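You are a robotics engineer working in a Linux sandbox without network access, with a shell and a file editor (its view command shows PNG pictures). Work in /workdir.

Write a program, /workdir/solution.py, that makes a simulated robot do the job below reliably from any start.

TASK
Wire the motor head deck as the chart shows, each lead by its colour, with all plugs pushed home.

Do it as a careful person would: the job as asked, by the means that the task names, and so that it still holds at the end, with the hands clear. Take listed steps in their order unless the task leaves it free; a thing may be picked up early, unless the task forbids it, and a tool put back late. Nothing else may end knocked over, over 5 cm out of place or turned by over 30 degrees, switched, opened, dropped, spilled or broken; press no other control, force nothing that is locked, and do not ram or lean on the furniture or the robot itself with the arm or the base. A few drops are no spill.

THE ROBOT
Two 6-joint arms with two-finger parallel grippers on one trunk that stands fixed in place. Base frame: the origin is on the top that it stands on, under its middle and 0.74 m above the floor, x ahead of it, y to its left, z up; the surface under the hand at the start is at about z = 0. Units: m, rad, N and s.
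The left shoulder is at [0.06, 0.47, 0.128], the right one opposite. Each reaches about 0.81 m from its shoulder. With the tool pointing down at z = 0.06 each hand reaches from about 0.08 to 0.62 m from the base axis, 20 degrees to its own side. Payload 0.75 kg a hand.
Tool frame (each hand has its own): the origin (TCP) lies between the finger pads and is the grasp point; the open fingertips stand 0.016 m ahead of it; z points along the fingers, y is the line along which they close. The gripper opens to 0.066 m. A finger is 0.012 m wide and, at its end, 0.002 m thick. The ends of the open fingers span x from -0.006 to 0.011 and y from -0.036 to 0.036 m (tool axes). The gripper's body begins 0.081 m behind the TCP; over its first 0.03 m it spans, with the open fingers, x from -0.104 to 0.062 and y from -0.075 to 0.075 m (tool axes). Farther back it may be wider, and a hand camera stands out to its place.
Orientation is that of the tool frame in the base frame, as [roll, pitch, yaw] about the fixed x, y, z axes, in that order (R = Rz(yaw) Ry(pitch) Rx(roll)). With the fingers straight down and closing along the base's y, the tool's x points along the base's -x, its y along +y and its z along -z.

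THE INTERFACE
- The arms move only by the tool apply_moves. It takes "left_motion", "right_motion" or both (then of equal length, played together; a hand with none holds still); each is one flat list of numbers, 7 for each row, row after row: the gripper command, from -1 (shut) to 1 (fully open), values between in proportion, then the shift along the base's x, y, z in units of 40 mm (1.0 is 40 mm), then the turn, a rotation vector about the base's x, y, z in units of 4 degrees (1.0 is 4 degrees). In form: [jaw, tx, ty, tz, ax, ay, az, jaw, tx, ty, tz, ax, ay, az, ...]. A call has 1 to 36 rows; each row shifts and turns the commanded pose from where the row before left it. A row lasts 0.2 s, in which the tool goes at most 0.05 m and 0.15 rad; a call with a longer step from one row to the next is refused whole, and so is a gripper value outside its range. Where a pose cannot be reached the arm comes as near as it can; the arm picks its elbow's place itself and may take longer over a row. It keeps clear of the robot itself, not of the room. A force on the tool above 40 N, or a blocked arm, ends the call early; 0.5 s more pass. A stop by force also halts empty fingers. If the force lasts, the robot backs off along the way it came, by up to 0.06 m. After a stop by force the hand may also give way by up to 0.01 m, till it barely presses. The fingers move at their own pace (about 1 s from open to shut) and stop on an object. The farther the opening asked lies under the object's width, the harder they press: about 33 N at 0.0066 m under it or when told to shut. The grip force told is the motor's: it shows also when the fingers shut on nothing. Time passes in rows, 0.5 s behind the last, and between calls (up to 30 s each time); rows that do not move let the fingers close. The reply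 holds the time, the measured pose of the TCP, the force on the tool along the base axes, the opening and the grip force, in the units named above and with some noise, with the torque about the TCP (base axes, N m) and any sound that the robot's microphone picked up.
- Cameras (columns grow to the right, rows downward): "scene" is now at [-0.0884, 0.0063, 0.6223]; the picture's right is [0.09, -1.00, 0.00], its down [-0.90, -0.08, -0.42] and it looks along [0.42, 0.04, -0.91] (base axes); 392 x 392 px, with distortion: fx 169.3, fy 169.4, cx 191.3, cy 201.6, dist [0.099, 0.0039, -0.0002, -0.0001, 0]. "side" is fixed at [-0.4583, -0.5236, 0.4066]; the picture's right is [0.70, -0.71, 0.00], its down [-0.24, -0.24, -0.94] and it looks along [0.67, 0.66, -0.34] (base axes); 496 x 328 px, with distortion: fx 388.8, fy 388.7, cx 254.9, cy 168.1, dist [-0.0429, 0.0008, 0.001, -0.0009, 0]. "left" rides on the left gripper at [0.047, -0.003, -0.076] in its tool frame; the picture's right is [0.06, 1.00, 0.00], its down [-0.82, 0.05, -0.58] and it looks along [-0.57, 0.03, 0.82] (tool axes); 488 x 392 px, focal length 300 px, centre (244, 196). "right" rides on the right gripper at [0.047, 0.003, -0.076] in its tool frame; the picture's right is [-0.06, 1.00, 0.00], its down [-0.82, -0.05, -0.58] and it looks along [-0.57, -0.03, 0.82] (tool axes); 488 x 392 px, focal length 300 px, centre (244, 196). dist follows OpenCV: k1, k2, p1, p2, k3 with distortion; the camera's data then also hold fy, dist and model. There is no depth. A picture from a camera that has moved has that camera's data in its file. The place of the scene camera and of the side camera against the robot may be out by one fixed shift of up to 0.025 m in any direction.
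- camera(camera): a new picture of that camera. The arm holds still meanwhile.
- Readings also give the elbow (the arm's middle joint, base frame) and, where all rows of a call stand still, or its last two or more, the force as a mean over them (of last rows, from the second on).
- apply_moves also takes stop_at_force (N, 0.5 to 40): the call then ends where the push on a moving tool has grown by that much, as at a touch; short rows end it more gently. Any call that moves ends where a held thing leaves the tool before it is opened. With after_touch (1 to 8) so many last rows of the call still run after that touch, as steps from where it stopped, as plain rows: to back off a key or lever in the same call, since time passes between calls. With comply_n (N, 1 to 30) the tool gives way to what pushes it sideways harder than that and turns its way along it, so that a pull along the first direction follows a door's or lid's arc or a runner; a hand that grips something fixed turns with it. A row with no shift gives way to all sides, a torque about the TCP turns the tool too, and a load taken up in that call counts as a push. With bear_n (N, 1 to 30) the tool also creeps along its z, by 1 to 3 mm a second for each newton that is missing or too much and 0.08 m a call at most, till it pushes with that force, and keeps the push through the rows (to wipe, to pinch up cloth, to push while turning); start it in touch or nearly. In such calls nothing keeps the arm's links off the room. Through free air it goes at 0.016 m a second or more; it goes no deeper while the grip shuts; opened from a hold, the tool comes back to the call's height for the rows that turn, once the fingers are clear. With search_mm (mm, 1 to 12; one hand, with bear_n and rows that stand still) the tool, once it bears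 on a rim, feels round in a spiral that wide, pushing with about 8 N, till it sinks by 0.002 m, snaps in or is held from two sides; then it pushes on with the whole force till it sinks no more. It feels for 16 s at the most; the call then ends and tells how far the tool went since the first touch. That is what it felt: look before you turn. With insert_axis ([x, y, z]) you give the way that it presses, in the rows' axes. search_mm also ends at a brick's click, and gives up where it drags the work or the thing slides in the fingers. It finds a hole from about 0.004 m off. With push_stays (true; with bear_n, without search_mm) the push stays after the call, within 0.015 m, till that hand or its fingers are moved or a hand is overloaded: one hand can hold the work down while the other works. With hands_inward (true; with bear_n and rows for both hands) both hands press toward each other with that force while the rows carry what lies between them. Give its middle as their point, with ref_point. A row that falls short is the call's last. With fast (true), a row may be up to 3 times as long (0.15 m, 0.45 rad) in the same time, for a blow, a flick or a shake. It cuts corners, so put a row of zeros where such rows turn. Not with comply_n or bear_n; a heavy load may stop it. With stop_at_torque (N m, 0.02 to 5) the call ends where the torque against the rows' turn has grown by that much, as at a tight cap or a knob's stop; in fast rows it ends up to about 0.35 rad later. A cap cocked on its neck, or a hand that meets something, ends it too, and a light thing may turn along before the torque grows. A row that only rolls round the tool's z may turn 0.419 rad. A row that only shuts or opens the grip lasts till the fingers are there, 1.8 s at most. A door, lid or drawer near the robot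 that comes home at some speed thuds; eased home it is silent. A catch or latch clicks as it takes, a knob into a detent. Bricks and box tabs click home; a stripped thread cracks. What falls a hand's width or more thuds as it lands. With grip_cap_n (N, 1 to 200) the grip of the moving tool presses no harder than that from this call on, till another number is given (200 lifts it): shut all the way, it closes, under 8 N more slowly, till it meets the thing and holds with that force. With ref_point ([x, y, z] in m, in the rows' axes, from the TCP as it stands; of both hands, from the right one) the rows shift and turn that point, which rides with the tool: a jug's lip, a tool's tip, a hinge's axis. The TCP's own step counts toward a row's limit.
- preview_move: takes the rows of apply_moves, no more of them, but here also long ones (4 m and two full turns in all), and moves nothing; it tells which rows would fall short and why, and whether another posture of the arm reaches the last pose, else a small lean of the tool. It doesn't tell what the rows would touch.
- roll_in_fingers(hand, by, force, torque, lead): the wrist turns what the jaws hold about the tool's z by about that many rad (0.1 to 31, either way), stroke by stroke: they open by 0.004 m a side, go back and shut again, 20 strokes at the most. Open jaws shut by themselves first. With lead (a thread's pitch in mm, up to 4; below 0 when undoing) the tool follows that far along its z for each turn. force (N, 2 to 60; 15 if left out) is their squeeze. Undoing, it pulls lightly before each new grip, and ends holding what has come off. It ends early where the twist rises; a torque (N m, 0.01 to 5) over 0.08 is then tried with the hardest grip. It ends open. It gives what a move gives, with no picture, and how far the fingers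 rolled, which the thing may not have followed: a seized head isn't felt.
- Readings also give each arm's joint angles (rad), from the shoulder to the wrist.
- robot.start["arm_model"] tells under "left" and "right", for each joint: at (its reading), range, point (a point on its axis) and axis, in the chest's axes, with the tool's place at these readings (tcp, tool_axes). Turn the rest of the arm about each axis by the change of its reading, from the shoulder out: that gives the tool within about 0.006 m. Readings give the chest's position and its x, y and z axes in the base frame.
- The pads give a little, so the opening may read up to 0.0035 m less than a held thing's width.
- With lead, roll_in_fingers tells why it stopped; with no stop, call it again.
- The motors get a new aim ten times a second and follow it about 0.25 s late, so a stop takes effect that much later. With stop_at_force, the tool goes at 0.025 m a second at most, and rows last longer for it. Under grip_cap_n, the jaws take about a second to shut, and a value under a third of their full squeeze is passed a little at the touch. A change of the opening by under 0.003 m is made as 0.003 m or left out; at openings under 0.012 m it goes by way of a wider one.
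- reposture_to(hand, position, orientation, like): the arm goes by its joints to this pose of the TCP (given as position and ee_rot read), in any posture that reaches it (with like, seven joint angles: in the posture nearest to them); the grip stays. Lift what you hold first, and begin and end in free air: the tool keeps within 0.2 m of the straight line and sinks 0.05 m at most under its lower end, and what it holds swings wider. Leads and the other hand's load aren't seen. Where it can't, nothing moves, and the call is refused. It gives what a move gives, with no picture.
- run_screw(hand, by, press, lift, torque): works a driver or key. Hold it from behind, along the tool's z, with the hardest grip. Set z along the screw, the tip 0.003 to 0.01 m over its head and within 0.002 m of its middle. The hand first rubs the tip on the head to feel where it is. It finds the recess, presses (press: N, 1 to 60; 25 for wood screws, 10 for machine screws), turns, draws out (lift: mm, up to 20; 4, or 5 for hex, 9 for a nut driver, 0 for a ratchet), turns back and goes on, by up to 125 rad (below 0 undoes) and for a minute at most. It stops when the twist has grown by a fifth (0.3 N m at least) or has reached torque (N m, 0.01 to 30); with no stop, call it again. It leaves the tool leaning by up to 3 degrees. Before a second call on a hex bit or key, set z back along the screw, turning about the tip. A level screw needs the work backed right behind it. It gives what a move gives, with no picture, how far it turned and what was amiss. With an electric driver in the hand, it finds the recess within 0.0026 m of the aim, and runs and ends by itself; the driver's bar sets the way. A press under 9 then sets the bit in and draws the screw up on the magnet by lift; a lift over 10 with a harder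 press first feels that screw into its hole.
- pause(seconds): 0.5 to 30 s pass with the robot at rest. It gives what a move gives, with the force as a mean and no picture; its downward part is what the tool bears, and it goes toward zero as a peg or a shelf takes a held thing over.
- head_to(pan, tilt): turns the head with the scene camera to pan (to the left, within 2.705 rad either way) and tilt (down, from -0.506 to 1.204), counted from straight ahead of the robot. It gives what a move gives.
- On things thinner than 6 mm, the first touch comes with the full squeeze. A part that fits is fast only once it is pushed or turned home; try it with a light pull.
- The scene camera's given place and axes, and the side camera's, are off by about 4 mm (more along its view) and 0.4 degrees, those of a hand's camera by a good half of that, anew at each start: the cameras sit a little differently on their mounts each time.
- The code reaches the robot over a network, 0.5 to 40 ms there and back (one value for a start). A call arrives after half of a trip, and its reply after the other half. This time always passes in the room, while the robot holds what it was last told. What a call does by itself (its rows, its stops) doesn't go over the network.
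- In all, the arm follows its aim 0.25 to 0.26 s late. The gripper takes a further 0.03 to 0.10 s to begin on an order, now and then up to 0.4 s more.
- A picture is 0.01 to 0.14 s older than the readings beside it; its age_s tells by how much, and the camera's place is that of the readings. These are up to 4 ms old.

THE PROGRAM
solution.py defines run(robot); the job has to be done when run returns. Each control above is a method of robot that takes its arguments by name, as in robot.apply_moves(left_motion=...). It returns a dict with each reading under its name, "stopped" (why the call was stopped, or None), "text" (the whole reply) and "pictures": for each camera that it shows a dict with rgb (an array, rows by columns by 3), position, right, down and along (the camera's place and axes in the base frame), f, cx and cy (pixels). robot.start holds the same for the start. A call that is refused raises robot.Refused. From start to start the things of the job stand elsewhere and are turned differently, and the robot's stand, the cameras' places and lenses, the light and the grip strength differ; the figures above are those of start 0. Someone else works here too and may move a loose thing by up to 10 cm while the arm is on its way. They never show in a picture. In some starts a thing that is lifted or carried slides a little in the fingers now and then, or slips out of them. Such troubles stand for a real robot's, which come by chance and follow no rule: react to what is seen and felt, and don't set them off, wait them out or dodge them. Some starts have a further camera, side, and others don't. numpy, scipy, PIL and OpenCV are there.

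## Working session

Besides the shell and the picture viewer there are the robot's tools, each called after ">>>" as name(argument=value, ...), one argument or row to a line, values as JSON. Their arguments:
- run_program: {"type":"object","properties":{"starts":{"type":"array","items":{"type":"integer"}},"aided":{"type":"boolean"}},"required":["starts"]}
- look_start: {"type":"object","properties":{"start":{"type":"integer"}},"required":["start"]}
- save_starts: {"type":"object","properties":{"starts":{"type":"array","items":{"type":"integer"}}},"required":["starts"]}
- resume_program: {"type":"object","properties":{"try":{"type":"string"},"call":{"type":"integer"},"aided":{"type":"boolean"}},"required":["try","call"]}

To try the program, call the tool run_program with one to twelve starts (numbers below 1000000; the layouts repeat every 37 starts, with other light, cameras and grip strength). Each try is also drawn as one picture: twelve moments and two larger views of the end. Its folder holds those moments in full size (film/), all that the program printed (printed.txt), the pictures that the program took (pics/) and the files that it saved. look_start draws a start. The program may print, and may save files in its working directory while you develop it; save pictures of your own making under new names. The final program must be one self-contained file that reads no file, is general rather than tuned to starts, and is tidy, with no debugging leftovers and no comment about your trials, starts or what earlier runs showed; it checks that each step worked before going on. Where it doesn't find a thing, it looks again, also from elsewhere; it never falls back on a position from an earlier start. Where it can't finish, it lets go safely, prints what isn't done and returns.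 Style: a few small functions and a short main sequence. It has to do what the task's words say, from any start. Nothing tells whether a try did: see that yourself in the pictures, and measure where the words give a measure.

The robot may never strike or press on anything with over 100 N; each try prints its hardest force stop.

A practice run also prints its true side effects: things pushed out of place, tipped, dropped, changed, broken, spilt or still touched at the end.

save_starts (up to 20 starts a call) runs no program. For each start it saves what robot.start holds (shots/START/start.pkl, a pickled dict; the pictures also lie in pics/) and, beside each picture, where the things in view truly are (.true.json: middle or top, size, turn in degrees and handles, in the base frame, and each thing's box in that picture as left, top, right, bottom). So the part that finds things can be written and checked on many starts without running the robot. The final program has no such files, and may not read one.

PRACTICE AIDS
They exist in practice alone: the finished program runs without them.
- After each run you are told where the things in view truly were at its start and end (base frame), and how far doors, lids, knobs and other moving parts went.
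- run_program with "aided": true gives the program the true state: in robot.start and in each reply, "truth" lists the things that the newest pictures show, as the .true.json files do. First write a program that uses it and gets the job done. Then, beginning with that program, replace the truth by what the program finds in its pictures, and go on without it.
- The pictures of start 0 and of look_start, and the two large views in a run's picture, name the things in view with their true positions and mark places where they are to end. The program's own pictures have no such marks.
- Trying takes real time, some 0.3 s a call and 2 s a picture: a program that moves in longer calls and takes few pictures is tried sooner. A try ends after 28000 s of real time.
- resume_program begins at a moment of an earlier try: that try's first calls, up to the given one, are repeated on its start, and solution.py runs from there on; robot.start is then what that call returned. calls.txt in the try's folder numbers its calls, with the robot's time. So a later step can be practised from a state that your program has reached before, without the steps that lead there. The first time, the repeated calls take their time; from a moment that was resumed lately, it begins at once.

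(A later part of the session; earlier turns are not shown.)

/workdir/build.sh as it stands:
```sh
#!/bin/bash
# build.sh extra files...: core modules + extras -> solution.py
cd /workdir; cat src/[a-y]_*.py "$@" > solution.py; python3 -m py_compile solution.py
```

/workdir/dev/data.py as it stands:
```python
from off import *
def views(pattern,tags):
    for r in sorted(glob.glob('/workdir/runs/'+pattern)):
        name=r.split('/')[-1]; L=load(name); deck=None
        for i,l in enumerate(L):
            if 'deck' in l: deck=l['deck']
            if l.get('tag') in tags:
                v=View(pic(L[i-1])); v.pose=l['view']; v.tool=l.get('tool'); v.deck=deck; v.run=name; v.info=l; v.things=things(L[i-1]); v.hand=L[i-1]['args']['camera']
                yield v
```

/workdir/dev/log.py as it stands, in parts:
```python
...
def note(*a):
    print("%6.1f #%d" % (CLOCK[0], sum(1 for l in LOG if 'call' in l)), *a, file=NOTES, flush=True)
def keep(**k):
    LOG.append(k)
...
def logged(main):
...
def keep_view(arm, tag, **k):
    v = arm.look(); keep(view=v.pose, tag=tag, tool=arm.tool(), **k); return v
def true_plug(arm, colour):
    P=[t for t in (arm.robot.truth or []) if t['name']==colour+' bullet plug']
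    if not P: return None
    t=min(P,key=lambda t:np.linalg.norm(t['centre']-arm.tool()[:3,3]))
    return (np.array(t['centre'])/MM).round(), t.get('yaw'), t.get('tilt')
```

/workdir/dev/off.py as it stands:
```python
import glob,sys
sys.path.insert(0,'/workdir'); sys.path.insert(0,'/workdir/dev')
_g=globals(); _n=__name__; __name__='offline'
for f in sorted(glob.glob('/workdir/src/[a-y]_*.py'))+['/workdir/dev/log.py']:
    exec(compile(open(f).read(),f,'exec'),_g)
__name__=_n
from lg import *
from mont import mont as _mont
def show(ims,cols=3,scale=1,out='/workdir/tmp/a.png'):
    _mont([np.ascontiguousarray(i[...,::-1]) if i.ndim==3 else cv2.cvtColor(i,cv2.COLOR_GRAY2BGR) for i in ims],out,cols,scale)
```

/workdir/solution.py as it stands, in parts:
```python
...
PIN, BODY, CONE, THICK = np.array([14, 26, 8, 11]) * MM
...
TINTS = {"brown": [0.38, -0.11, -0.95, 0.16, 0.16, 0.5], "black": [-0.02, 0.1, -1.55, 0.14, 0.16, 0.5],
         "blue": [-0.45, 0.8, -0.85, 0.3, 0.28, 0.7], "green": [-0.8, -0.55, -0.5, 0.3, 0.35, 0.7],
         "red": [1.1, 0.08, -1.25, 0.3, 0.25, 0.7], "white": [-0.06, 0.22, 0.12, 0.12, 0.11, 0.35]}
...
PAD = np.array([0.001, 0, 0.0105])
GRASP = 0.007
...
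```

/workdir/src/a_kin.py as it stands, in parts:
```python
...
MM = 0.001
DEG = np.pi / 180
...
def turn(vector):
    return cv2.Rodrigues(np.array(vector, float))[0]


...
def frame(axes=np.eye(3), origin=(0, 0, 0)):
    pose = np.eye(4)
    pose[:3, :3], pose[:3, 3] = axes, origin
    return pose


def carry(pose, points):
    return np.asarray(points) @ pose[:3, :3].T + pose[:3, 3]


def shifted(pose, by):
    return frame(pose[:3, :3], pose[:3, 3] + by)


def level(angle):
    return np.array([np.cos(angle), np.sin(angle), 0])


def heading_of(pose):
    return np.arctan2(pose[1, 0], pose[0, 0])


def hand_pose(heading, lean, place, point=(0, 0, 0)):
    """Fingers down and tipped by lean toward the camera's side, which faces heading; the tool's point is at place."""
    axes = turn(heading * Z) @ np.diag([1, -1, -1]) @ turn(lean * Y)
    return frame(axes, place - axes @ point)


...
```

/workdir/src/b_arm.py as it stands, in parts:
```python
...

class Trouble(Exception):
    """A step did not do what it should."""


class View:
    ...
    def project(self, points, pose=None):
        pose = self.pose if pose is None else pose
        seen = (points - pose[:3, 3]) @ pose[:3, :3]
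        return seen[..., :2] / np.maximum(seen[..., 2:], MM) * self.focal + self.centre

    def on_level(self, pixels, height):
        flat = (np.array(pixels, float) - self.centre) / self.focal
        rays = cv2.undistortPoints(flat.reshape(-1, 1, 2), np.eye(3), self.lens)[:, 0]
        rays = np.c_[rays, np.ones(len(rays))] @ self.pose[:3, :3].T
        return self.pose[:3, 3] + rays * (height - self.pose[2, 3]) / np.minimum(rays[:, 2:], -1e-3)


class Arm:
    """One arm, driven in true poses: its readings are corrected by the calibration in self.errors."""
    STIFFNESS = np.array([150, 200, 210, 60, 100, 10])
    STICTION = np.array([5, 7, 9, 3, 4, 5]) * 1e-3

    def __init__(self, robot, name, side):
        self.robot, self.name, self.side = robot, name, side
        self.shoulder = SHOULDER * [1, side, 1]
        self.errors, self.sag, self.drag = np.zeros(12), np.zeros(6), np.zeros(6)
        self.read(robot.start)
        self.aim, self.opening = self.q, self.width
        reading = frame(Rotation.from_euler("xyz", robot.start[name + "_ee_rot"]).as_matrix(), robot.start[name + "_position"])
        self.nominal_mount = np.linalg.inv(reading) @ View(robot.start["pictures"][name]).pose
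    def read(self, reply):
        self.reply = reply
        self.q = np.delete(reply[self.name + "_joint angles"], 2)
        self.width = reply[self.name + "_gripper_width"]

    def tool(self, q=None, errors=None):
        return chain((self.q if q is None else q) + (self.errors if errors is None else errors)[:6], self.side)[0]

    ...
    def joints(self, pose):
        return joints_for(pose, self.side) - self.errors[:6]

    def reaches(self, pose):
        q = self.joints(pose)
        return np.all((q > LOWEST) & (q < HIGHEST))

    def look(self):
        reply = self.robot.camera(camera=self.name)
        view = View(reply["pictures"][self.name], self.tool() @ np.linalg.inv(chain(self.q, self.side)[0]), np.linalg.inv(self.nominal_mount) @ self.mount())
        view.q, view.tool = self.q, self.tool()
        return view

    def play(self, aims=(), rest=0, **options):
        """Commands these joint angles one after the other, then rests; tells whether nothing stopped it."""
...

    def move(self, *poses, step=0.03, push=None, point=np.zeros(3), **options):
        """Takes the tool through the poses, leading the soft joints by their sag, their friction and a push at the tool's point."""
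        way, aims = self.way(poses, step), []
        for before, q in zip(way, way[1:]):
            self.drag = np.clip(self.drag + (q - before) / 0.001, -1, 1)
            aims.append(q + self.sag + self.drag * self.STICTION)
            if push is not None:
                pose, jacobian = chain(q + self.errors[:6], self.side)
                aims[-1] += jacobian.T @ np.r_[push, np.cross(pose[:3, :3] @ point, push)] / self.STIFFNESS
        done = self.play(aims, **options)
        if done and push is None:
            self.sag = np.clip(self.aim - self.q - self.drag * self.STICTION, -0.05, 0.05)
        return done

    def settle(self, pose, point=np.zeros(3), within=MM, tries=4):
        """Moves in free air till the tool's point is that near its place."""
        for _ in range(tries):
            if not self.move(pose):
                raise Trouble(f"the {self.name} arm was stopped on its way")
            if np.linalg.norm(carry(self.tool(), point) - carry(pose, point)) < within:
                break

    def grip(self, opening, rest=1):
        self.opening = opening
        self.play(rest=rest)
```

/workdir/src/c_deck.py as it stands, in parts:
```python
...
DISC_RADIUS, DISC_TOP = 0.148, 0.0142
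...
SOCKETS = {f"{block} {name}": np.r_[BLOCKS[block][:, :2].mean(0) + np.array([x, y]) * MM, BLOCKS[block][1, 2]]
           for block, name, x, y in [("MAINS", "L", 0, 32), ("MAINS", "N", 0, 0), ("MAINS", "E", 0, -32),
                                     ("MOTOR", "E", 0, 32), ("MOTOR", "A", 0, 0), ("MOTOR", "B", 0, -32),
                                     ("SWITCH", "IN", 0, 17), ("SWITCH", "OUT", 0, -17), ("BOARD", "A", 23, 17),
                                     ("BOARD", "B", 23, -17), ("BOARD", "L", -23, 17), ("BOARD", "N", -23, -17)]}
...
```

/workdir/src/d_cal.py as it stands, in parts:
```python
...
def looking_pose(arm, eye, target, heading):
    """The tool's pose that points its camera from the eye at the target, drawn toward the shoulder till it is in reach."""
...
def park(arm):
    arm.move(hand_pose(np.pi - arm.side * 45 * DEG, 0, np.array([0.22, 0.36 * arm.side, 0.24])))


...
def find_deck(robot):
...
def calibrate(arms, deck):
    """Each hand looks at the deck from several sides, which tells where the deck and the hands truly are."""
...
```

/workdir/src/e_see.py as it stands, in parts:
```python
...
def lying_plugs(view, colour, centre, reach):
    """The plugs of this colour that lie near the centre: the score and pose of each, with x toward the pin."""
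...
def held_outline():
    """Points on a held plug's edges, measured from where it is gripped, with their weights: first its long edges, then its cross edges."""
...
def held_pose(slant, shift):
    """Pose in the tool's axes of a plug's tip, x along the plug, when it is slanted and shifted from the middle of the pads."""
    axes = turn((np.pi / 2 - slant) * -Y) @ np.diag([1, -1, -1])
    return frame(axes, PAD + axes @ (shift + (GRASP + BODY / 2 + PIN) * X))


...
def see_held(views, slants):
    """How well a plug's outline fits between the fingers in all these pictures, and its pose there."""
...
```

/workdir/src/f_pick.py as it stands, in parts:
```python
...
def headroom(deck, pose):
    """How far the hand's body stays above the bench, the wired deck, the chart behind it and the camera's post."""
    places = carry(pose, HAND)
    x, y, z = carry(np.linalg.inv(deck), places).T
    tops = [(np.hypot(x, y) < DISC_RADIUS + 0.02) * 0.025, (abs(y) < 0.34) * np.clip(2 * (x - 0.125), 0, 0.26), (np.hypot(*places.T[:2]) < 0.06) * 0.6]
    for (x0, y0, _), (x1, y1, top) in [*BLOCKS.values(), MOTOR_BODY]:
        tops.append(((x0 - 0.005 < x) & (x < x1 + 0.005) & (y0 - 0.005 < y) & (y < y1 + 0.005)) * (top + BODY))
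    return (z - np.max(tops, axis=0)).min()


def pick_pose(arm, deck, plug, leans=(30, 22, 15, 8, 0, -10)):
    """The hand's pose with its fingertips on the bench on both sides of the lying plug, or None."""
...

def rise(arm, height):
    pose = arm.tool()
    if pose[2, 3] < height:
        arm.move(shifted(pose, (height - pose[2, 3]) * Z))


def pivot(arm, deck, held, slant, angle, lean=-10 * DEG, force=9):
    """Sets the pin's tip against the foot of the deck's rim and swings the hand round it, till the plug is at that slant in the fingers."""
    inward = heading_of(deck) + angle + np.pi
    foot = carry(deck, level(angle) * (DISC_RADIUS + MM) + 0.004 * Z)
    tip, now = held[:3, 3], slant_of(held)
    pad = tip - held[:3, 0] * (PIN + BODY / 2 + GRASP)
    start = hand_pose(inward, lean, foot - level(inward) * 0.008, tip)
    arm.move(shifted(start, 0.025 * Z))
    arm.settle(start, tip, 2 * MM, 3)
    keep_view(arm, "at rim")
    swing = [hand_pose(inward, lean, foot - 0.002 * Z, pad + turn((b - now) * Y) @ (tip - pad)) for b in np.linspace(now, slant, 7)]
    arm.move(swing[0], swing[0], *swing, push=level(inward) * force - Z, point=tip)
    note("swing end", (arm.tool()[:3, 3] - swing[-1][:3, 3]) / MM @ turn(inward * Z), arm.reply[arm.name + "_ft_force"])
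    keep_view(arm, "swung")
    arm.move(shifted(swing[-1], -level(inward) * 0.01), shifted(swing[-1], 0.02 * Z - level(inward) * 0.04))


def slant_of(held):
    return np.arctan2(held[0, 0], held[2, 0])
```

View /workdir/tmp/a.png

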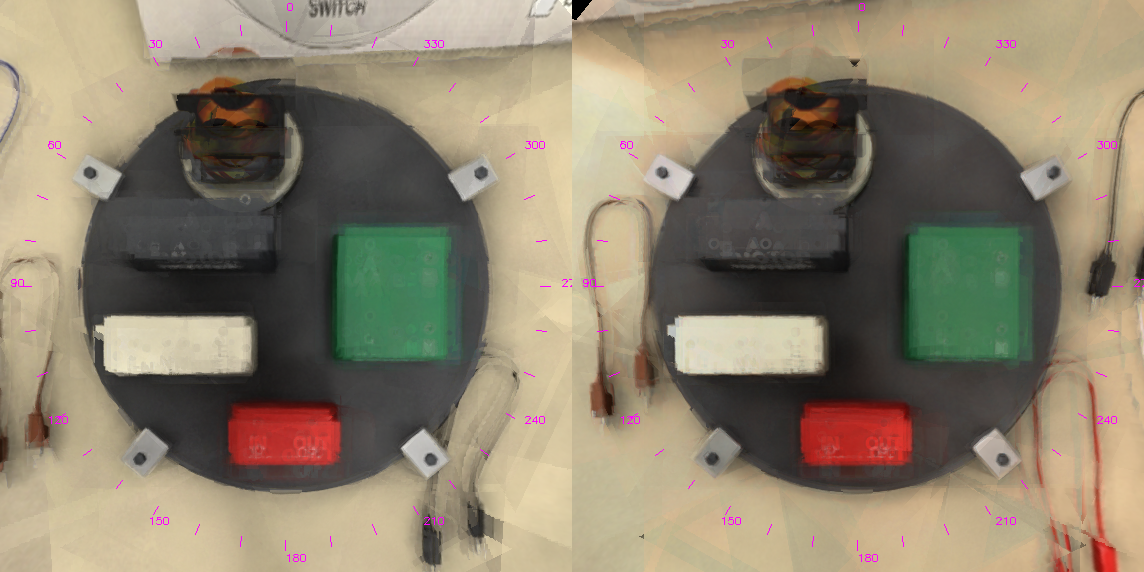

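```bash
cd /workdir && python3 - <<'E'
s=open('src/f_pick.py').read()
i=s.index('def rise(')
s=s[:i]
s=s.replace("(np.hypot(*places.T[:2]) < 0.06) * 0.6]","(np.hypot(places[:, 0] + 0.14 * z, places[:, 1]) < 0.05) * 0.6]")
s+='''def rise(arm, height):
    pose = arm.tool()
    if pose[2, 3] < height:
        arm.move(shifted(pose, (height - pose[2, 3]) * Z))


def travel(arm, pose, height):
    """Up to that height, over and down to the pose."""
    now = arm.tool()
    if not arm.move(*(shifted(end, (height - end[2, 3]) * Z) for end in (now, pose) if end[2, 3] < height - 0.005), pose):
        raise Trouble(f"the {arm.name} arm was stopped on its way")


def on_bench(deck, plug):
    x, y, _ = carry(np.linalg.inv(deck), plug[:3, 3])
    return np.hypot(x, y) > DISC_RADIUS + 0.004 and (x < 0.15 or abs(y) > 0.33)


def survey(arm, deck, place, colours):
    """Looks down on the bench at that place; gives the colour, score and pose of each loose plug that it sees."""
    arm.opening = OPEN
    travel(arm, looking_pose(arm, place * [1, 1, 0] + [-0.03, 0, 0.28], place * [1, 1, 0] + 0.02 * X, np.pi), 0.17)
    view = arm.look()
    keep(view=view.pose, tool=view.tool, tag="survey")
    middle = view.on_level([view.centre], THICK / 2)[0]
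    return [(colour, score, plug) for colour in colours for score, plug in lying_plugs(view, colour, middle, 0.21) if score > 0.68 and on_bench(deck, plug)]


def search_places(deck):
    return [np.array([x, deck[1, 3] + side * y, 0]) for x, y in ((0.12, 0.2), (0.27, 0.22), (0.38, 0.27), (0.26, 0.38)) for side in (1, -1)]


def take(arm, deck, colour, plug):
    """Looks at the lying plug from close by and grips it; gives its pose in the hand."""
    arm.opening = OPEN
    for _ in range(3):
        pose = pick_pose(arm, deck, plug)
        if pose is None:
            raise Trouble(f"the {colour} plug lies out of reach")
        travel(arm, shifted(pose, 0.07 * Z), 0.15 if np.linalg.norm((arm.tool() - pose)[:2, 3]) > 0.05 else 0)
        view = arm.look()
        keep(view=view.pose, tool=view.tool, tag="hover", colour=colour)
        near = [fit for fit in lying_plugs(view, colour, plug[:3, 3], 0.03) if fit[0] > 0.7]
        if not near:
            raise Trouble(f"the {colour} plug is not where it was")
        before, plug = plug, near[0][1]
        note(colour, "hover", round(near[0][0], 2), (plug - before)[:2, 3] / MM, carry(np.linalg.inv(deck), plug[:3, 3]) / MM, round(heading_of(plug) / DEG))
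        if np.abs(plug - before).max() < 0.3 and np.linalg.norm((plug - before)[:3, 3]) < 0.012:
            break
    pose = pick_pose(arm, deck, plug)
    if pose is None:
        raise Trouble(f"the {colour} plug lies out of reach")
    arm.opening = 0.024
    arm.settle(shifted(pose, 0.02 * Z), PAD, 1.5 * MM, 3)
    arm.move(pose, step=0.01, push=-2 * Z, point=PAD)
    note("down", (arm.tool() - pose)[:3, 3] / MM @ plug[:3, :3])
    arm.grip(0, 3)
    held = np.linalg.inv(arm.tool()) @ plug @ frame(origin=(PIN + BODY / 2) * X)
    rise(arm, 0.05)
    if not 0.0085 < arm.width < 0.0112:
        raise Trouble(f"the fingers did not get the {colour} plug alone")
    return frame(held_pose(slant_of(held), 0 * X)[:3, :3], held[:3, 3] * [1, 0, 1])


def slant_of(held):
    return np.arctan2(held[0, 0], held[2, 0])


def swing_poses(deck, held, slant, angle):
    """The hand's poses that keep the pin's tip at the foot of the rim while the plug turns in the fingers to that slant."""
    foot, length = carry(deck, level(angle) * (DISC_RADIUS + MM) + 0.002 * Z), PIN + BODY / 2 + GRASP
    now, pad = slant_of(held), held[:3, 3] - held[:3, 0] * length
    return [hand_pose(heading_of(deck) + angle + np.pi, (25 * DEG - b) / 3, foot, pad + length * np.array([np.sin(b), 0, np.cos(b)]))
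            for b in np.linspace(now, slant, int(abs(now - slant) / (7 * DEG)) + 2)]


def turn_upright(arm, deck, held, slant, angle):
    """With a light grip, sets the pin against the deck's rim and swings the hand over it; gives the plug's new pose in the hand."""
    swing, inward = swing_poses(deck, held, slant, angle), -deck[:3, :3] @ level(angle)
    start = shifted(swing[0], 0.002 * Z - 0.007 * inward)
    travel(arm, shifted(start, 0.03 * Z - 0.005 * inward), 0.08)
    arm.settle(start, held[:3, 3], 1.5 * MM, 3)
    arm.play(rest=1, grip_cap_n=8)
    arm.move(swing[0], *swing, push=3 * inward, point=held[:3, 3])
    note("swing", (arm.tool() - swing[-1])[:3, 3] / MM @ turn(heading_of(swing[0]) * Z), arm.reply[arm.name + "_ft_force"])
    arm.move(shifted(swing[-1], -0.008 * inward), push=0 * Z, grip_cap_n=200)
    views = []
    for back in (0.05, 0.075):
        arm.move(shifted(swing[-1], 0.03 * Z - back * inward + (back - 0.06) * np.cross(Z, inward)))
        views.append(arm.look())
        keep(view=views[-1].pose, tool=views[-1].tool, tag="pivoted", colour=arm.colour)
    if arm.width < 0.008:
        raise Trouble("the plug slipped out")
    score, held = see_held(views, np.arange(slant - 12 * DEG, slant_of(held) + 4 * DEG, 3 * DEG))
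    note("pivoted", round(score, 1), round(slant_of(held) / DEG), held[:3, 3] / MM, see_held.shift / MM, "lean", round(np.arcsin(arm.tool()[2, 0]) / DEG, 1), true_plug(arm, arm.colour))
    return held
'''
open('src/f_pick.py','w').write(s)
s=open('src/b_arm.py').read()
s=s.replace('''class Trouble(''','''OPEN = 0.066


class Trouble(''')
s=s.replace('''    def move(self, *poses, step=0.03, push=None, point=np.zeros(3), **options):
        """Takes the tool through the poses, leading the soft joints by their sag, their friction and a push at the tool's point."""
        way, aims = self.way(poses, step), []
''','''    def move(self, *poses, step=0.03, **options):
        return self.follow(self.way(poses, step), **options)

    def follow(self, way, push=None, point=np.zeros(3), **options):
        """Takes the joints along the way, leading them by their sag, their friction and a push at the tool's point."""
        aims = []
''')
s=s.replace('''        for _ in range(tries):
            if not self.move(pose):
                raise Trouble(f"the {self.name} arm was stopped on its way")
            if np.linalg.norm(carry(self.tool(), point) - carry(pose, point)) < within:
                break
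''','''        way, goal = self.way([pose], 0.02), self.joints(pose)
        for _ in range(tries):
            if not self.follow(way):
                raise Trouble(f"the {self.name} arm was stopped on its way")
            if np.linalg.norm(carry(self.tool(), point) - carry(pose, point)) < within:
                break
            way = [self.q, np.where(abs(goal - self.q) > self.SLACK, goal, self.q)]
''')
s=s.replace('''    STICTION = np.array([5, 7, 9, 3, 4, 5]) * 1e-3
''','''    STICTION = np.array([5, 7, 8, 2, 2, 4]) * 1e-3
    SLACK = np.array([1.2, 1.5, 1.5, 2.5, 2.5, 10]) * 1e-3
''')
open('src/b_arm.py','w').write(s)
E
cat > src/g_plug.py <<'E'


# ---------------------------------------------------------------- plugging in

def socket_pose(arm, deck, socket, held):
    """The hand's pose that stands the held plug on the socket, or None."""
    place = carry(deck, SOCKETS[socket])
    for aside in sorted(range(-90, 91, 10), key=abs):
        pose = hand_pose(np.arctan2(*(arm.shoulder - place)[1::-1]) + aside * DEG, -slant_of(held), place, held[:3, 3])
        home = shifted(pose, -PIN * Z)
        if arm.reaches(home) and arm.reaches(shifted(pose, 0.07 * Z)) and headroom(deck, home) > 0:
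            return pose


def best_slant(arm, deck, socket):
    for slant in np.arange(30, 52, 4) * DEG:
        if all(socket_pose(arm, deck, socket, held_pose(slant + change, 0 * X)) is not None for change in (-4 * DEG, 2 * DEG)):
            return slant
    raise Trouble(f"{socket} is out of the {arm.name} hand's reach")


def stand_up(arm, deck, socket, held):
    """Turns the plug in the fingers till it can be stood on the socket."""
    slant = best_slant(arm, deck, socket)
    angles = [angle for angle in np.radians([100, 85, 115, 75, 125, 160]) * arm.side
              if all(arm.reaches(pose) and headroom(deck, pose) > 0 for pose in swing_poses(deck, held, slant, angle))]
    for angle in angles[:4]:
        held = turn_upright(arm, deck, held, slant, angle)
        if slant_of(held) < slant + 8 * DEG and socket_pose(arm, deck, socket, held) is not None:
            return held
    raise Trouble("the plug would not turn in the fingers")


def depth(arm, deck, socket, held):
    return carry(deck, SOCKETS[socket])[2] - carry(arm.tool(), held[:3, 3])[2]


def insert(arm, deck, socket, held):
    pose, tip = socket_pose(arm, deck, socket, held), held[:3, 3]
    travel(arm, shifted(pose, 0.02 * Z), pose[2, 3] + 0.07)
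    arm.settle(shifted(pose, 0.005 * Z), tip, MM, 4)
    view = arm.look()
    keep(view=view.pose, tool=view.tool, tag="over", colour=arm.colour, socket=socket, held=held)
    note("over", socket, (carry(arm.tool(), tip) - carry(deck, SOCKETS[socket])) / MM, true_plug(arm, arm.colour))
    arm.play(rest=1, bear_n=12, search_mm=4, insert_axis=[0, 0, -1])
    note("searched", (carry(arm.tool(), tip) - carry(deck, SOCKETS[socket])) / MM, arm.reply.get(f"the {arm.name} tool went since the first touch"))
    view = arm.look()
    keep(view=view.pose, tool=view.tool, tag="found", colour=arm.colour, socket=socket, held=held)
    note("   ", true_plug(arm, arm.colour))
    if depth(arm, deck, socket, held) < 0.004:
        rise(arm, pose[2, 3] + 0.02)
        raise Trouble(f"the pin did not find {socket}")
    home = shifted(arm.tool(), (depth(arm, deck, socket, held) - PIN) * Z)
    for force in (10, 15, 20, 25, 30):
        arm.move(home, home, push=-force * Z, point=tip)
        note("push", force, (carry(arm.tool(), tip) - carry(deck, SOCKETS[socket])) / MM, arm.reply[arm.name + "_ft_force"])
        if "snap" in arm.reply.get("heard", ""):
            break
    arm.move(arm.tool(), push=-2 * Z, point=tip)
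    arm.grip(0.022, 1)
    view = arm.look()
    keep(view=view.pose, tool=view.tool, tag="home", colour=arm.colour, socket=socket, held=held)
    note("home", true_plug(arm, arm.colour))
    pose = arm.tool()
    arm.move(shifted(pose, 0.03 * Z - 0.02 * pose[:3, 2]), shifted(pose, 0.06 * Z - 0.04 * pose[:3, 2]))


def lay_down(arm, deck):
    """Puts what the hand may hold on the bench beside the deck."""
    if arm.opening == 0 and arm.width > 0.002:
        place = carry(deck, [-0.04, arm.side * 0.22, 0.045])
        travel(arm, hand_pose(np.pi + arm.side * 30 * DEG, 15 * DEG, place), 0.15 if arm.tool()[2, 3] > 0.08 else 0.06)
    arm.grip(0.03, 1)
    rise(arm, 0.15)


def find_plug(arms, deck, colour, places):
    """Looks for a loose plug of this colour, first where that lead was seen last."""
    for place in [places[colour], *sorted(search_places(deck), key=lambda place: np.linalg.norm(place - places[colour]))]:
        arm = arms[int(place[1] < deck[1, 3])]
        make_way(arms, arm)
        found = sorted(survey(arm, deck, place, [colour]), key=lambda item: -item[1])
        if found:
            places[colour] = found[-1][2][:3, 3] if found[-1][1] > 0.8 else found[0][2][:3, 3]
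            return arm, found[0][2]
    raise Trouble(f"no loose {colour} plug was found")


def make_way(arms, arm):
    for other in arms:
        if other is not arm and other.side * other.tool()[1, 3] < 0.3:
            rise(other, 0.18)
            park(other)


def connect(arms, deck, colour, socket, places):
    for _ in range(3):
        arm = None
        try:
            arm, plug = find_plug(arms, deck, colour, places)
            arm.colour = colour
            held = stand_up(arm, deck, socket, take(arm, deck, colour, plug))
            insert(arm, deck, socket, held)
            return True
        except Trouble as trouble:
            note("TROUBLE", trouble)
            print(colour, socket, trouble)
            if arm is not None:
                lay_down(arm, deck)
    return False
E
cat > dev/f4.py <<'E'
PLAN=[('green',('MOTOR E','MAINS E')),('brown',('MAINS L','SWITCH IN')),('black',('BOARD L','SWITCH OUT')),('white',('BOARD B','MOTOR B')),('red',('BOARD A','MOTOR A')),('blue',('MAINS N','BOARD N'))]
def main(robot):
    arms=[Arm(robot,'left',1),Arm(robot,'right',-1)]
    for arm in arms: park(arm)
    deck=calibrate(arms,find_deck(robot))
    keep(deck=deck,errors=[a.errors for a in arms])
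    places={}
    for arm in arms:
        make_way(arms,arm)
        seen=[x for place in search_places(deck) if (place[1]-deck[1,3])*arm.side>0 for x in survey(arm,deck,place,TINTS)]
        for c,s,p in seen:
            if s>places.get(c,(0,))[0]: places[c]=(s,p[:3,3])
    note(places)
    places={c:places.get(c,(0,deck[:3,3]+[0,0.2,0]))[1] for c in TINTS}
    for colour,sockets in PLAN:
        for socket in sockets:
            note('=====',colour,socket)
            connect(arms,deck,colour,socket,places)
    for arm in arms[::-1]:
        make_way(arms,arm); arm.opening=OPEN
        travel(arm,looking_pose(arm,deck[:3,3]+[-0.05,0.03*arm.side,0.3],deck[:3,3]+[0.0,0,0.04],np.pi),0.2); keep_view(arm,'final')
    park(arms[0])
run=logged(main)
E
./build.sh dev/log.py dev/f4.py
```

```text
(no output)
```

>>> run_program(
  starts=[2,44],
  aided=true,
)

```text
start 2: the program ran to its end; ended at 842 s after 565 calls; force stops 3, the hardest at 46 N; side effects: none; picture: runs/018_start2/film.png
truly, at the start (base frame, m): brown lead middle [0.31, 0.202, 0.002]; brown bullet plug middle [0.213, 0.222, 0.006], turned -93.0 degrees; brown bullet plug middle [0.231, 0.188, 0.006], turned -93.0 degrees; black lead middle [0.238, -0.143, 0.002]; black bullet plug middle [0.143, -0.11, 0.006], turned -90.0 degrees; black bullet plug middle [0.163, -0.144, 0.006], turned -90.0 degrees; blue lead middle [0.453, 0.25, 0.002]; blue bullet plug middle [0.365, 0.314, 0.006], turned -118.0 degrees; blue bullet plug middle [0.367, 0.274, 0.006], turned -118.0 degrees; green lead middle [0.263, 0.337, 0.002]; green bullet plug middle [0.175, 0.291, 0.006], turned -54.0 degrees; green bullet plug middle [0.212, 0.276, 0.006], turned -54.0 degrees; red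 lead middle [0.242, -0.349, 0.002]; red bullet plug middle [0.168, -0.268, 0.006], turned -129.0 degrees; red bullet plug middle [0.162, -0.307, 0.006], turned -129.0 degrees; white lead middle [0.431, -0.315, 0.002]
truly, at the end (base frame, m): brown lead middle [0.247, 0.061, 0.066]; brown bullet plug middle [0.298, 0.104, 0.05], turned -147.0 degrees; brown bullet plug middle [0.238, 0.017, 0.059], turned -69.0 degrees; black lead middle [0.324, -0.061, 0.046]; black bullet plug middle [0.269, -0.145, 0.015], turned -15.0 degrees; black bullet plug middle [0.308, -0.055, 0.05], turned -29.0 degrees; blue lead middle [0.317, -0.024, 0.065]; blue bullet plug middle [0.308, -0.089, 0.055], turned -69.0 degrees; blue bullet plug middle [0.298, 0.072, 0.05], turned -170.0 degrees; green lead middle [0.331, 0.079, 0.069]; green bullet plug middle [0.37, 0.088, 0.064], turned -139.0 degrees; green bullet plug middle [0.298, 0.04, 0.052], turned -59.0 degrees; red lead middle [0.346, 0.02, 0.058]; red bullet plug middle [0.37, 0.056, 0.064], turned 153.0 degrees; red bullet plug middle [0.34, -0.062, 0.047], turned 87.0 degrees; white lead middle [0.379, -0.069, 0.046]
black SWITCH OUT the black plug is not where it was
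black SWITCH OUT no loose black plug was found
black SWITCH OUT no loose black plug was found
red BOARD A the pin did not find BOARD A
blue BOARD N the pin did not find BOARD N
wall 1889 cpu 32

start 44: the program ran to its end; ended at 819 s after 533 calls; force stops 4, the hardest at 49 N; side effects: none; picture: runs/018_start44/film.png
truly, at the start (base frame, m): brown lead middle [0.353, 0.184, 0.002]; brown bullet plug middle [0.255, 0.194, 0.006], turned -87.0 degrees; brown bullet plug middle [0.277, 0.161, 0.006], turned -87.0 degrees; black lead middle [0.437, -0.221, 0.002]; black bullet plug middle [0.345, -0.183, 0.006], turned -103.0 degrees; black bullet plug middle [0.357, -0.221, 0.006], turned -103.0 degrees; blue lead middle [0.328, 0.312, 0.002]; blue bullet plug middle [0.219, 0.312, 0.006], turned -82.0 degrees; blue bullet plug middle [0.244, 0.281, 0.006], turned -82.0 degrees; green lead middle [0.373, 0.442, 0.002]; green bullet plug middle [0.275, 0.429, 0.006], turned -74.0 degrees; green bullet plug middle [0.303, 0.402, 0.006], turned -74.0 degrees; red lead middle [0.217, -0.162, 0.002]; red bullet plug middle [0.108, -0.155, 0.006], turned -85.0 degrees; red bullet plug middle [0.131, -0.188, 0.006], turned -85.0 degrees; white lead middle [0.284, -0.245, 0.002]
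truly, at the end (base frame, m): brown lead middle [0.365, 0.107, 0.036]; brown bullet plug middle [0.313, 0.124, 0.045], turned -90.0 degrees; brown bullet plug middle [0.285, 0.158, 0.009], turned 46.0 degrees; black lead middle [0.377, -0.168, 0.017]; black bullet plug middle [0.331, -0.128, 0.028], turned -27.0 degrees; black bullet plug middle [0.28, -0.216, 0.006], turned -90.0 degrees; blue lead middle [0.297, -0.007, 0.049]; blue bullet plug middle [0.298, 0.138, 0.042], turned -10.0 degrees; blue bullet plug middle [0.308, -0.089, 0.05], turned 24.0 degrees; green lead middle [0.34, 0.076, 0.068]; green bullet plug middle [0.37, 0.088, 0.064], turned -139.0 degrees; green bullet plug middle [0.298, 0.04, 0.055], turned -78.0 degrees; red lead middle [0.331, -0.019, 0.061]; red bullet plug middle [0.335, -0.086, 0.046], turned 57.0 degrees; red bullet plug middle [0.329, 0.012, 0.02], turned -160.0 degrees; white lead middle [0.38, -0.052, 0.071]
brown SWITCH IN the brown plug lies out of reach
brown SWITCH IN the brown plug lies out of reach
brown SWITCH IN the brown plug lies out of reach
black BOARD L the pin did not find BOARD L
black BOARD L the fingers did not get the black plug alone
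black BOARD L the black plug is not where it was
black SWITCH OUT the black plug is not where it was
black SWITCH OUT the black plug is not where it was
black SWITCH OUT the black plug is not where it was
white BOARD B the pin did not find BOARD B
white MOTOR B the fingers did not get the white plug alone
wall 1740 cpu 30
```

```bash
cd /workdir; grep -v calib runs/018_start2/notes.txt | sed 's/array//g; s/stopped in row//; s/  */ /g' | cut -c1-170 | head -120
```

```text
 81.8 #54 {'brown': (np.float32(0.9354379), ([0.21, 0.22, 0.01])), 'green': (np.float32(0.9348534), ([0.17, 0.3 , 0.01])), 'blue': (np.float32(0.92927796), ([0.37, 0.27, 
 81.8 #54 ===== green MOTOR E
 86.7 #58 green hover 0.93 [-0.36 -0.08] [-162.27 293.91 5.5 ] -144
 89.7 #61 down [ 0.06 -1.45 -1.16]
 102.2 #69 swing [1.1 2.12 1.13] [1.9, -2.0, -0.4]
 104.7 #74 pivoted 4.6 25 [12.54 -0.5 43.14] [ 0.4 0.5 -1.1] lean -1.4 (([313., 235., 56.]), 11.0, 23)
 112.1 #78 over MOTOR E [-0.27 0.21 4.48] (([370., 90., 84.]), -139.0, 1)
 119.3 #79 ! 1 (left hand): it sank and bears again, or is held from two sides; the commanded pose is now th []
 119.3 #79 searched [ 1.76 -3.91 -10.63] [-0.0027, 0.0019, -0.0088]
 119.3 #80 (([370., 87., 70.]), -140.0, 2)
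 120.2 #81 push 10 [ 2.35 -4.86 -12.4 ] [-7.3, 10.3, 22.8]
 121.2 #82 push 15 [ 3.01 -4.36 -12.37] [-9.0, 8.7, 22.9]
 122.1 #83 push 20 [ 2.55 -5.37 -11.74] [-8.5, 8.0, 26.0]
 123.0 #84 ! [('heard', 'snap')]
 123.0 #84 push 25 [ 1.67 -4.25 -19.66] [-3.6, 3.2, 28.2]
 124.6 #87 home (([370., 87., 64.]), -140.0, 2)
 126.0 #88 ===== green MAINS E
 132.2 #92 green hover 0.84 [-0.41 -0.28] [-47.31 212.98 5.5 ] 124
 134.3 #94 down [1.63 1.12 0.37]
 148.2 #102 swing [-2.85 0.16 -2.16] [1.2, -0.4, -2.3]
 150.7 #107 pivoted 5.1 27 [14.97 -0.5 41.3 ] [-0.2 0.5 0.7] lean -2.3 (([313., 231., 62.]), 101.0, 21)
 158.2 #111 over MAINS E [ 0.54 -0.25 5.04] (([297., 45., 75.]), -60.0, 4)
 163.4 #112 ! 1 (left hand): it sank and bears again, or is held from two sides; the commanded pose is now th []
 163.4 #112 searched [ 1.57 -5.63 -15.2 ] [-0.0017, 0.0006, -0.0093]
 163.4 #113 (([298., 40., 55.]), -61.0, 2)
 164.3 #114 push 10 [ 1.56 -5.63 -15.2 ] [0.8, -1.1, 3.8]
 165.2 #115 push 15 [ 1.07 -6.24 -14.77] [1.7, -0.3, 11.5]
 166.1 #116 push 20 [ 1.55 -5.59 -15.85] [3.4, -5.8, 19.8]
 167.1 #117 push 25 [ 1.46 -6.13 -15.64] [0.8, -2.8, 19.2]
 168.0 #118 push 30 [ 1.04 -5.67 -18.6 ] [3.1, -7.1, 22.6]
 170.2 #121 home (([298., 40., 52.]), -60.0, 1)
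 171.5 #122 ===== brown MAINS L
 176.6 #126 brown hover 0.93 [-1.03 -0.18] [-129.74 221.69 5.5 ] 171
 180.2 #130 down [-0.21 -0.56 0.48]
 191.9 #138 swing [-2.5 -1.01 0.54] [0.8, -1.8, -1.2]
 195.0 #143 pivoted 4.4 24 [13.2 -0.5 44.37] [ 1.8 0.5 -0.4] lean -2.2 (([312., 235., 54.]), 11.0, 32)
 203.8 #149 over MAINS L [-1.15 0.96 4.04] (([297., 105., 69.]), -145.0, 11)
 220.8 #150 ! 1 (left hand): it sank and bears again, or is held from two sides; the commanded pose is now th []
 220.8 #150 searched [ 1.1 -5.19 -8.92] [0.0002, 0.0028, -0.0055]
 220.8 #151 (([300., 102., 59.]), -148.0, 8)
 221.8 #152 push 10 [ 0.99 -5.86 -9.43] [-3.8, 7.1, 23.6]
 222.7 #153 push 15 [ 1.52 -5.95 -9.3 ] [-3.3, 7.2, 23.8]
 223.6 #154 push 20 [ 1.15 -6.22 -9.27] [-3.9, 3.7, 25.3]
 224.5 #155 push 25 [ 1.18 -5.55 -11.53] [-2.7, 1.5, 26.1]
 225.4 #156 ! [('heard', 'snap')]
 225.4 #156 push 30 [ -2.03 -1.36 -24.38] [3.1, -6.1, 21.8]
 227.1 #159 home (([298., 104., 50.]), -148.0, 1)
 228.4 #160 ===== brown SWITCH IN
 235.1 #164 brown hover 0.94 [-0.31 -0.39] [-75.83 173.17 5.5 ] 141
 238.6 #168 down [-0.03 0.6 0.86]
 252.7 #176 swing [-4.54 -2.72 -3.65] [-1.1, -3.4, -1.8]
 255.8 #181 pivoted 5.3 32 [16.95 -0.2 39.67] [-0.6 0.2 0.3] lean -1.9 (([130., 93., 60.]), 160.0, 28)
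 263.6 #186 over SWITCH IN [0.08 0.27 4.1 ] (([238., 23., 76.]), -70.0, 2)
 267.6 #187 ! 1 (left hand): it sank and bears again, or is held from two sides; the commanded pose is now th []
 267.6 #187 searched [ 0.68 -5.29 -12.45] [-0.0011, -0.0022, -0.0081]
 267.6 #188 (([238., 18., 60.]), -69.0, 3)
 268.5 #189 push 10 [ 0.55 -5.88 -11.75] [1.3, -4.7, 12.4]
 269.4 #190 push 15 [ -0.35 -5.98 -12.58] [1.0, -0.8, 13.5]
 270.4 #191 push 20 [ -0.06 -5.87 -12.58] [0.9, -3.5, 19.2]
 271.3 #192 push 25 [ 0.17 -5.59 -13.55] [1.5, -4.4, 20.9]
 272.2 #193 push 30 [ 0.12 -5.93 -13.82] [2.2, -8.2, 26.8]
 274.0 #196 home (([238., 17., 59.]), -69.0, 1)
 275.4 #197 ===== black BOARD L
 282.7 #203 black hover 0.87 [-0. -0.] [-172.56 -143.2 5.5 ] 180
 284.8 #205 down [ 0.04 0.36 -1.03]
 295.0 #211 swing [-0.08 -0.23 -2.47] [1.0, 0.0, -1.2]
 298.1 #216 pivoted 5.4 31 [14.63 0.9 42.36] [ 0.5 -0.9 -2.5] lean -1.7 (([ 284., -228., 56.]), 171.0, 28)
 304.6 #219 over BOARD L [0.13 0.24 5. ] (([307., -59., 73.]), -29.0, 1)
 308.5 #220 ! 1 (right hand): it sank and bears again, or is held from two sides; the commanded pose is now t [('heard', 'snap')]
 308.5 #220 searched [ 1.69 4.51 -17.46] [0.0006, 0.0029, -0.0142]
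 308.5 #221 (([308., -55., 50.]), -29.0, 0)
 309.5 #222 push 10 [ 1.89 4.53 -17.46] [0.4, 0.5, 2.6]
 310.4 #223 push 15 [ 1.63 4.63 -17.34] [-0.7, 1.4, 10.0]
 311.3 #224 push 20 [ 1.4 4.63 -17.83] [0.8, 3.1, 18.0]
 312.2 #225 push 25 [ 2.01 4.31 -17.81] [1.6, 5.8, 24.8]
 313.1 #226 push 30 [ 1.65 4.79 -17.84] [2.5, 5.4, 27.9]
 315.0 #229 home (([308., -55., 50.]), -29.0, 1)
 316.3 #230 ===== black SWITCH OUT
 322.9 #234 TROUBLE the black plug is not where it was
 343.8 #254 TROUBLE no loose black plug was found
 362.2 #272 TROUBLE no loose black plug was found
 362.2 #272 ===== white BOARD B
 365.7 #276 white hover 0.87 [-0. 0.] [ 8.96 -330.96 5.5 ] 180
 367.8 #278 down [ 0.42 -0.25 -0.79]
 380.1 #285 swing [-0.86 1.48 -0.88] [1.2, 1.1, -1.1]
 383.2 #290 pivoted 5.3 34 [16.95 0.7 38.47] [-1.6 -0.7 -0.2] lean -1.8 None
 391.5 #296 over BOARD B [-0.33 -0.89 4.29] None
 398.5 #297 ! 1 (right hand): it sank and bears again, or is held from two sides; the commanded pose is now t [('heard', 'snap')]
 398.5 #297 searched [ 2.43 2.8 -13.38] [0.0006, 0.001, -0.0069]
 398.5 #298 None
 399.4 #299 push 10 [ 1.95 3.26 -14.19] [1.7, 3.0, 9.9]
 400.3 #300 push 15 [ 1.44 2.47 -16.34] [0.0, -0.9, 14.2]
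 401.3 #301 push 20 [ 1.8 2.68 -15.83] [1.7, 2.0, 15.2]
 402.2 #302 push 25 [ 1.44 2.81 -15.94] [2.1, 3.2, 20.7]
 403.1 #303 push 30 [ 1.28 2.87 -15.98] [0.8, 1.7, 25.4]
 404.9 #306 home None
 406.4 #307 ===== white MOTOR B
 415.4 #313 white hover 0.93 [ 0.29 -0.56] [ -25.74 -240.1 5.5 ] -101
 417.7 #315 down [ 1.56 -0.97 -1.87]
 431.3 #322 swing [ 0.3 -0.04 -1.54] [1.1, 0.5, -1.3]
 433.8 #327 pivoted 5.1 25 [14.08 0.7 39.11] [-2.6 -0.7 2. ] lean -1.8 None
 442.7 #333 over MOTOR B [ 1.72 -0.27 2.79] None
 460.9 #334 searched [ 3.03 1.62 -7.08] [-0.0014, -0.0008, -0.0036]
 460.9 #335 None
 462.0 #336 push 10 [ 6.07 5.85 -23.13] [4.2, 2.1, 24.2]
 462.9 #337 push 15 [ 5.39 6.75 -22.92] [1.1, -3.1, 26.9]
 463.8 #338 push 20 [ 5.88 6.48 -23.55] [0.7, -1.5, 32.1]
 464.7 #339 push 25 [ 6.14 6.33 -23.55] [-0.7, -3.9, 38.1]
 465.8 #340 ! 2 (right hand): the force on the tool passed its limit at 43 N (the readings are from after the []
 465.8 #340 push 30 [ 5.63 6.38 -22.59] [-0.7, -0.1, 0.9]
 467.4 #343 home None
 468.7 #344 ===== red BOARD A
 474.4 #348 red hover 0.94 [ -5.23 -37.83] [-172.55 -308.71 5.5 ] 141
 475.4 #350 red hover 0.94 [-0.31 -0.39] [-172.86 -309.1 5.5 ] 141
 479.1 #354 ! [('right hand out of reach, approached as far as the arm can', "row 3 (row 3: the arm would meet the robot's body; short by 0.007 m and 0.017 rad)")]
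 479.1 #354 down [0.67 3.01 6.23]
 489.1 #360 swing [ 2.71 1.84 -1.98] [2.1, 2.3, -0.7]
 492.2 #365 pivoted 4.2 25 [ 9.42 0.9 41.18] [-2.7 -0.9 -3.1] lean -1.5 (([ 282., -230., 55.]), 170.0, 24)
 501.2 #371 over BOARD A [ 0.02 -1.13 5.11] (([356., -55., 67.]), -35.0, 0)
 519.1 #372 searched [6.37 8.59 0.73] [0.0017, 0.004, -0.0021]
```

```bash
cd /workdir && python3 - <<'E'
import sys; sys.path.insert(0,'/workdir/dev')
from data import *
ims=[]
for v in views('018*',['over']):
    h=v.info['held']; S=carry(v.deck,SOCKETS[v.info['socket']])
    im=cv2.resize(v.rgb[30:200,184:304],None,fx=2,fy=2,interpolation=cv2.INTER_CUBIC)
    f=lambda p:tuple(((v.project(p)-[184,30]+0.5)*2-0.5).round().astype(int))
    for part in held_outline():
        for p in carry(v.tool@h,part[:,:3]-(GRASP+0.027)*X): cv2.circle(im,f(p),1,(255,0,255),-1)
    cv2.drawMarker(im,f(S),(0,255,255),cv2.MARKER_CROSS,9)
    cv2.putText(im,v.info['socket'],(2,14),0,0.55,(255,0,255),2); ims.append(im)
show(ims,8,0.75)
E
```

```text
(no output)
```

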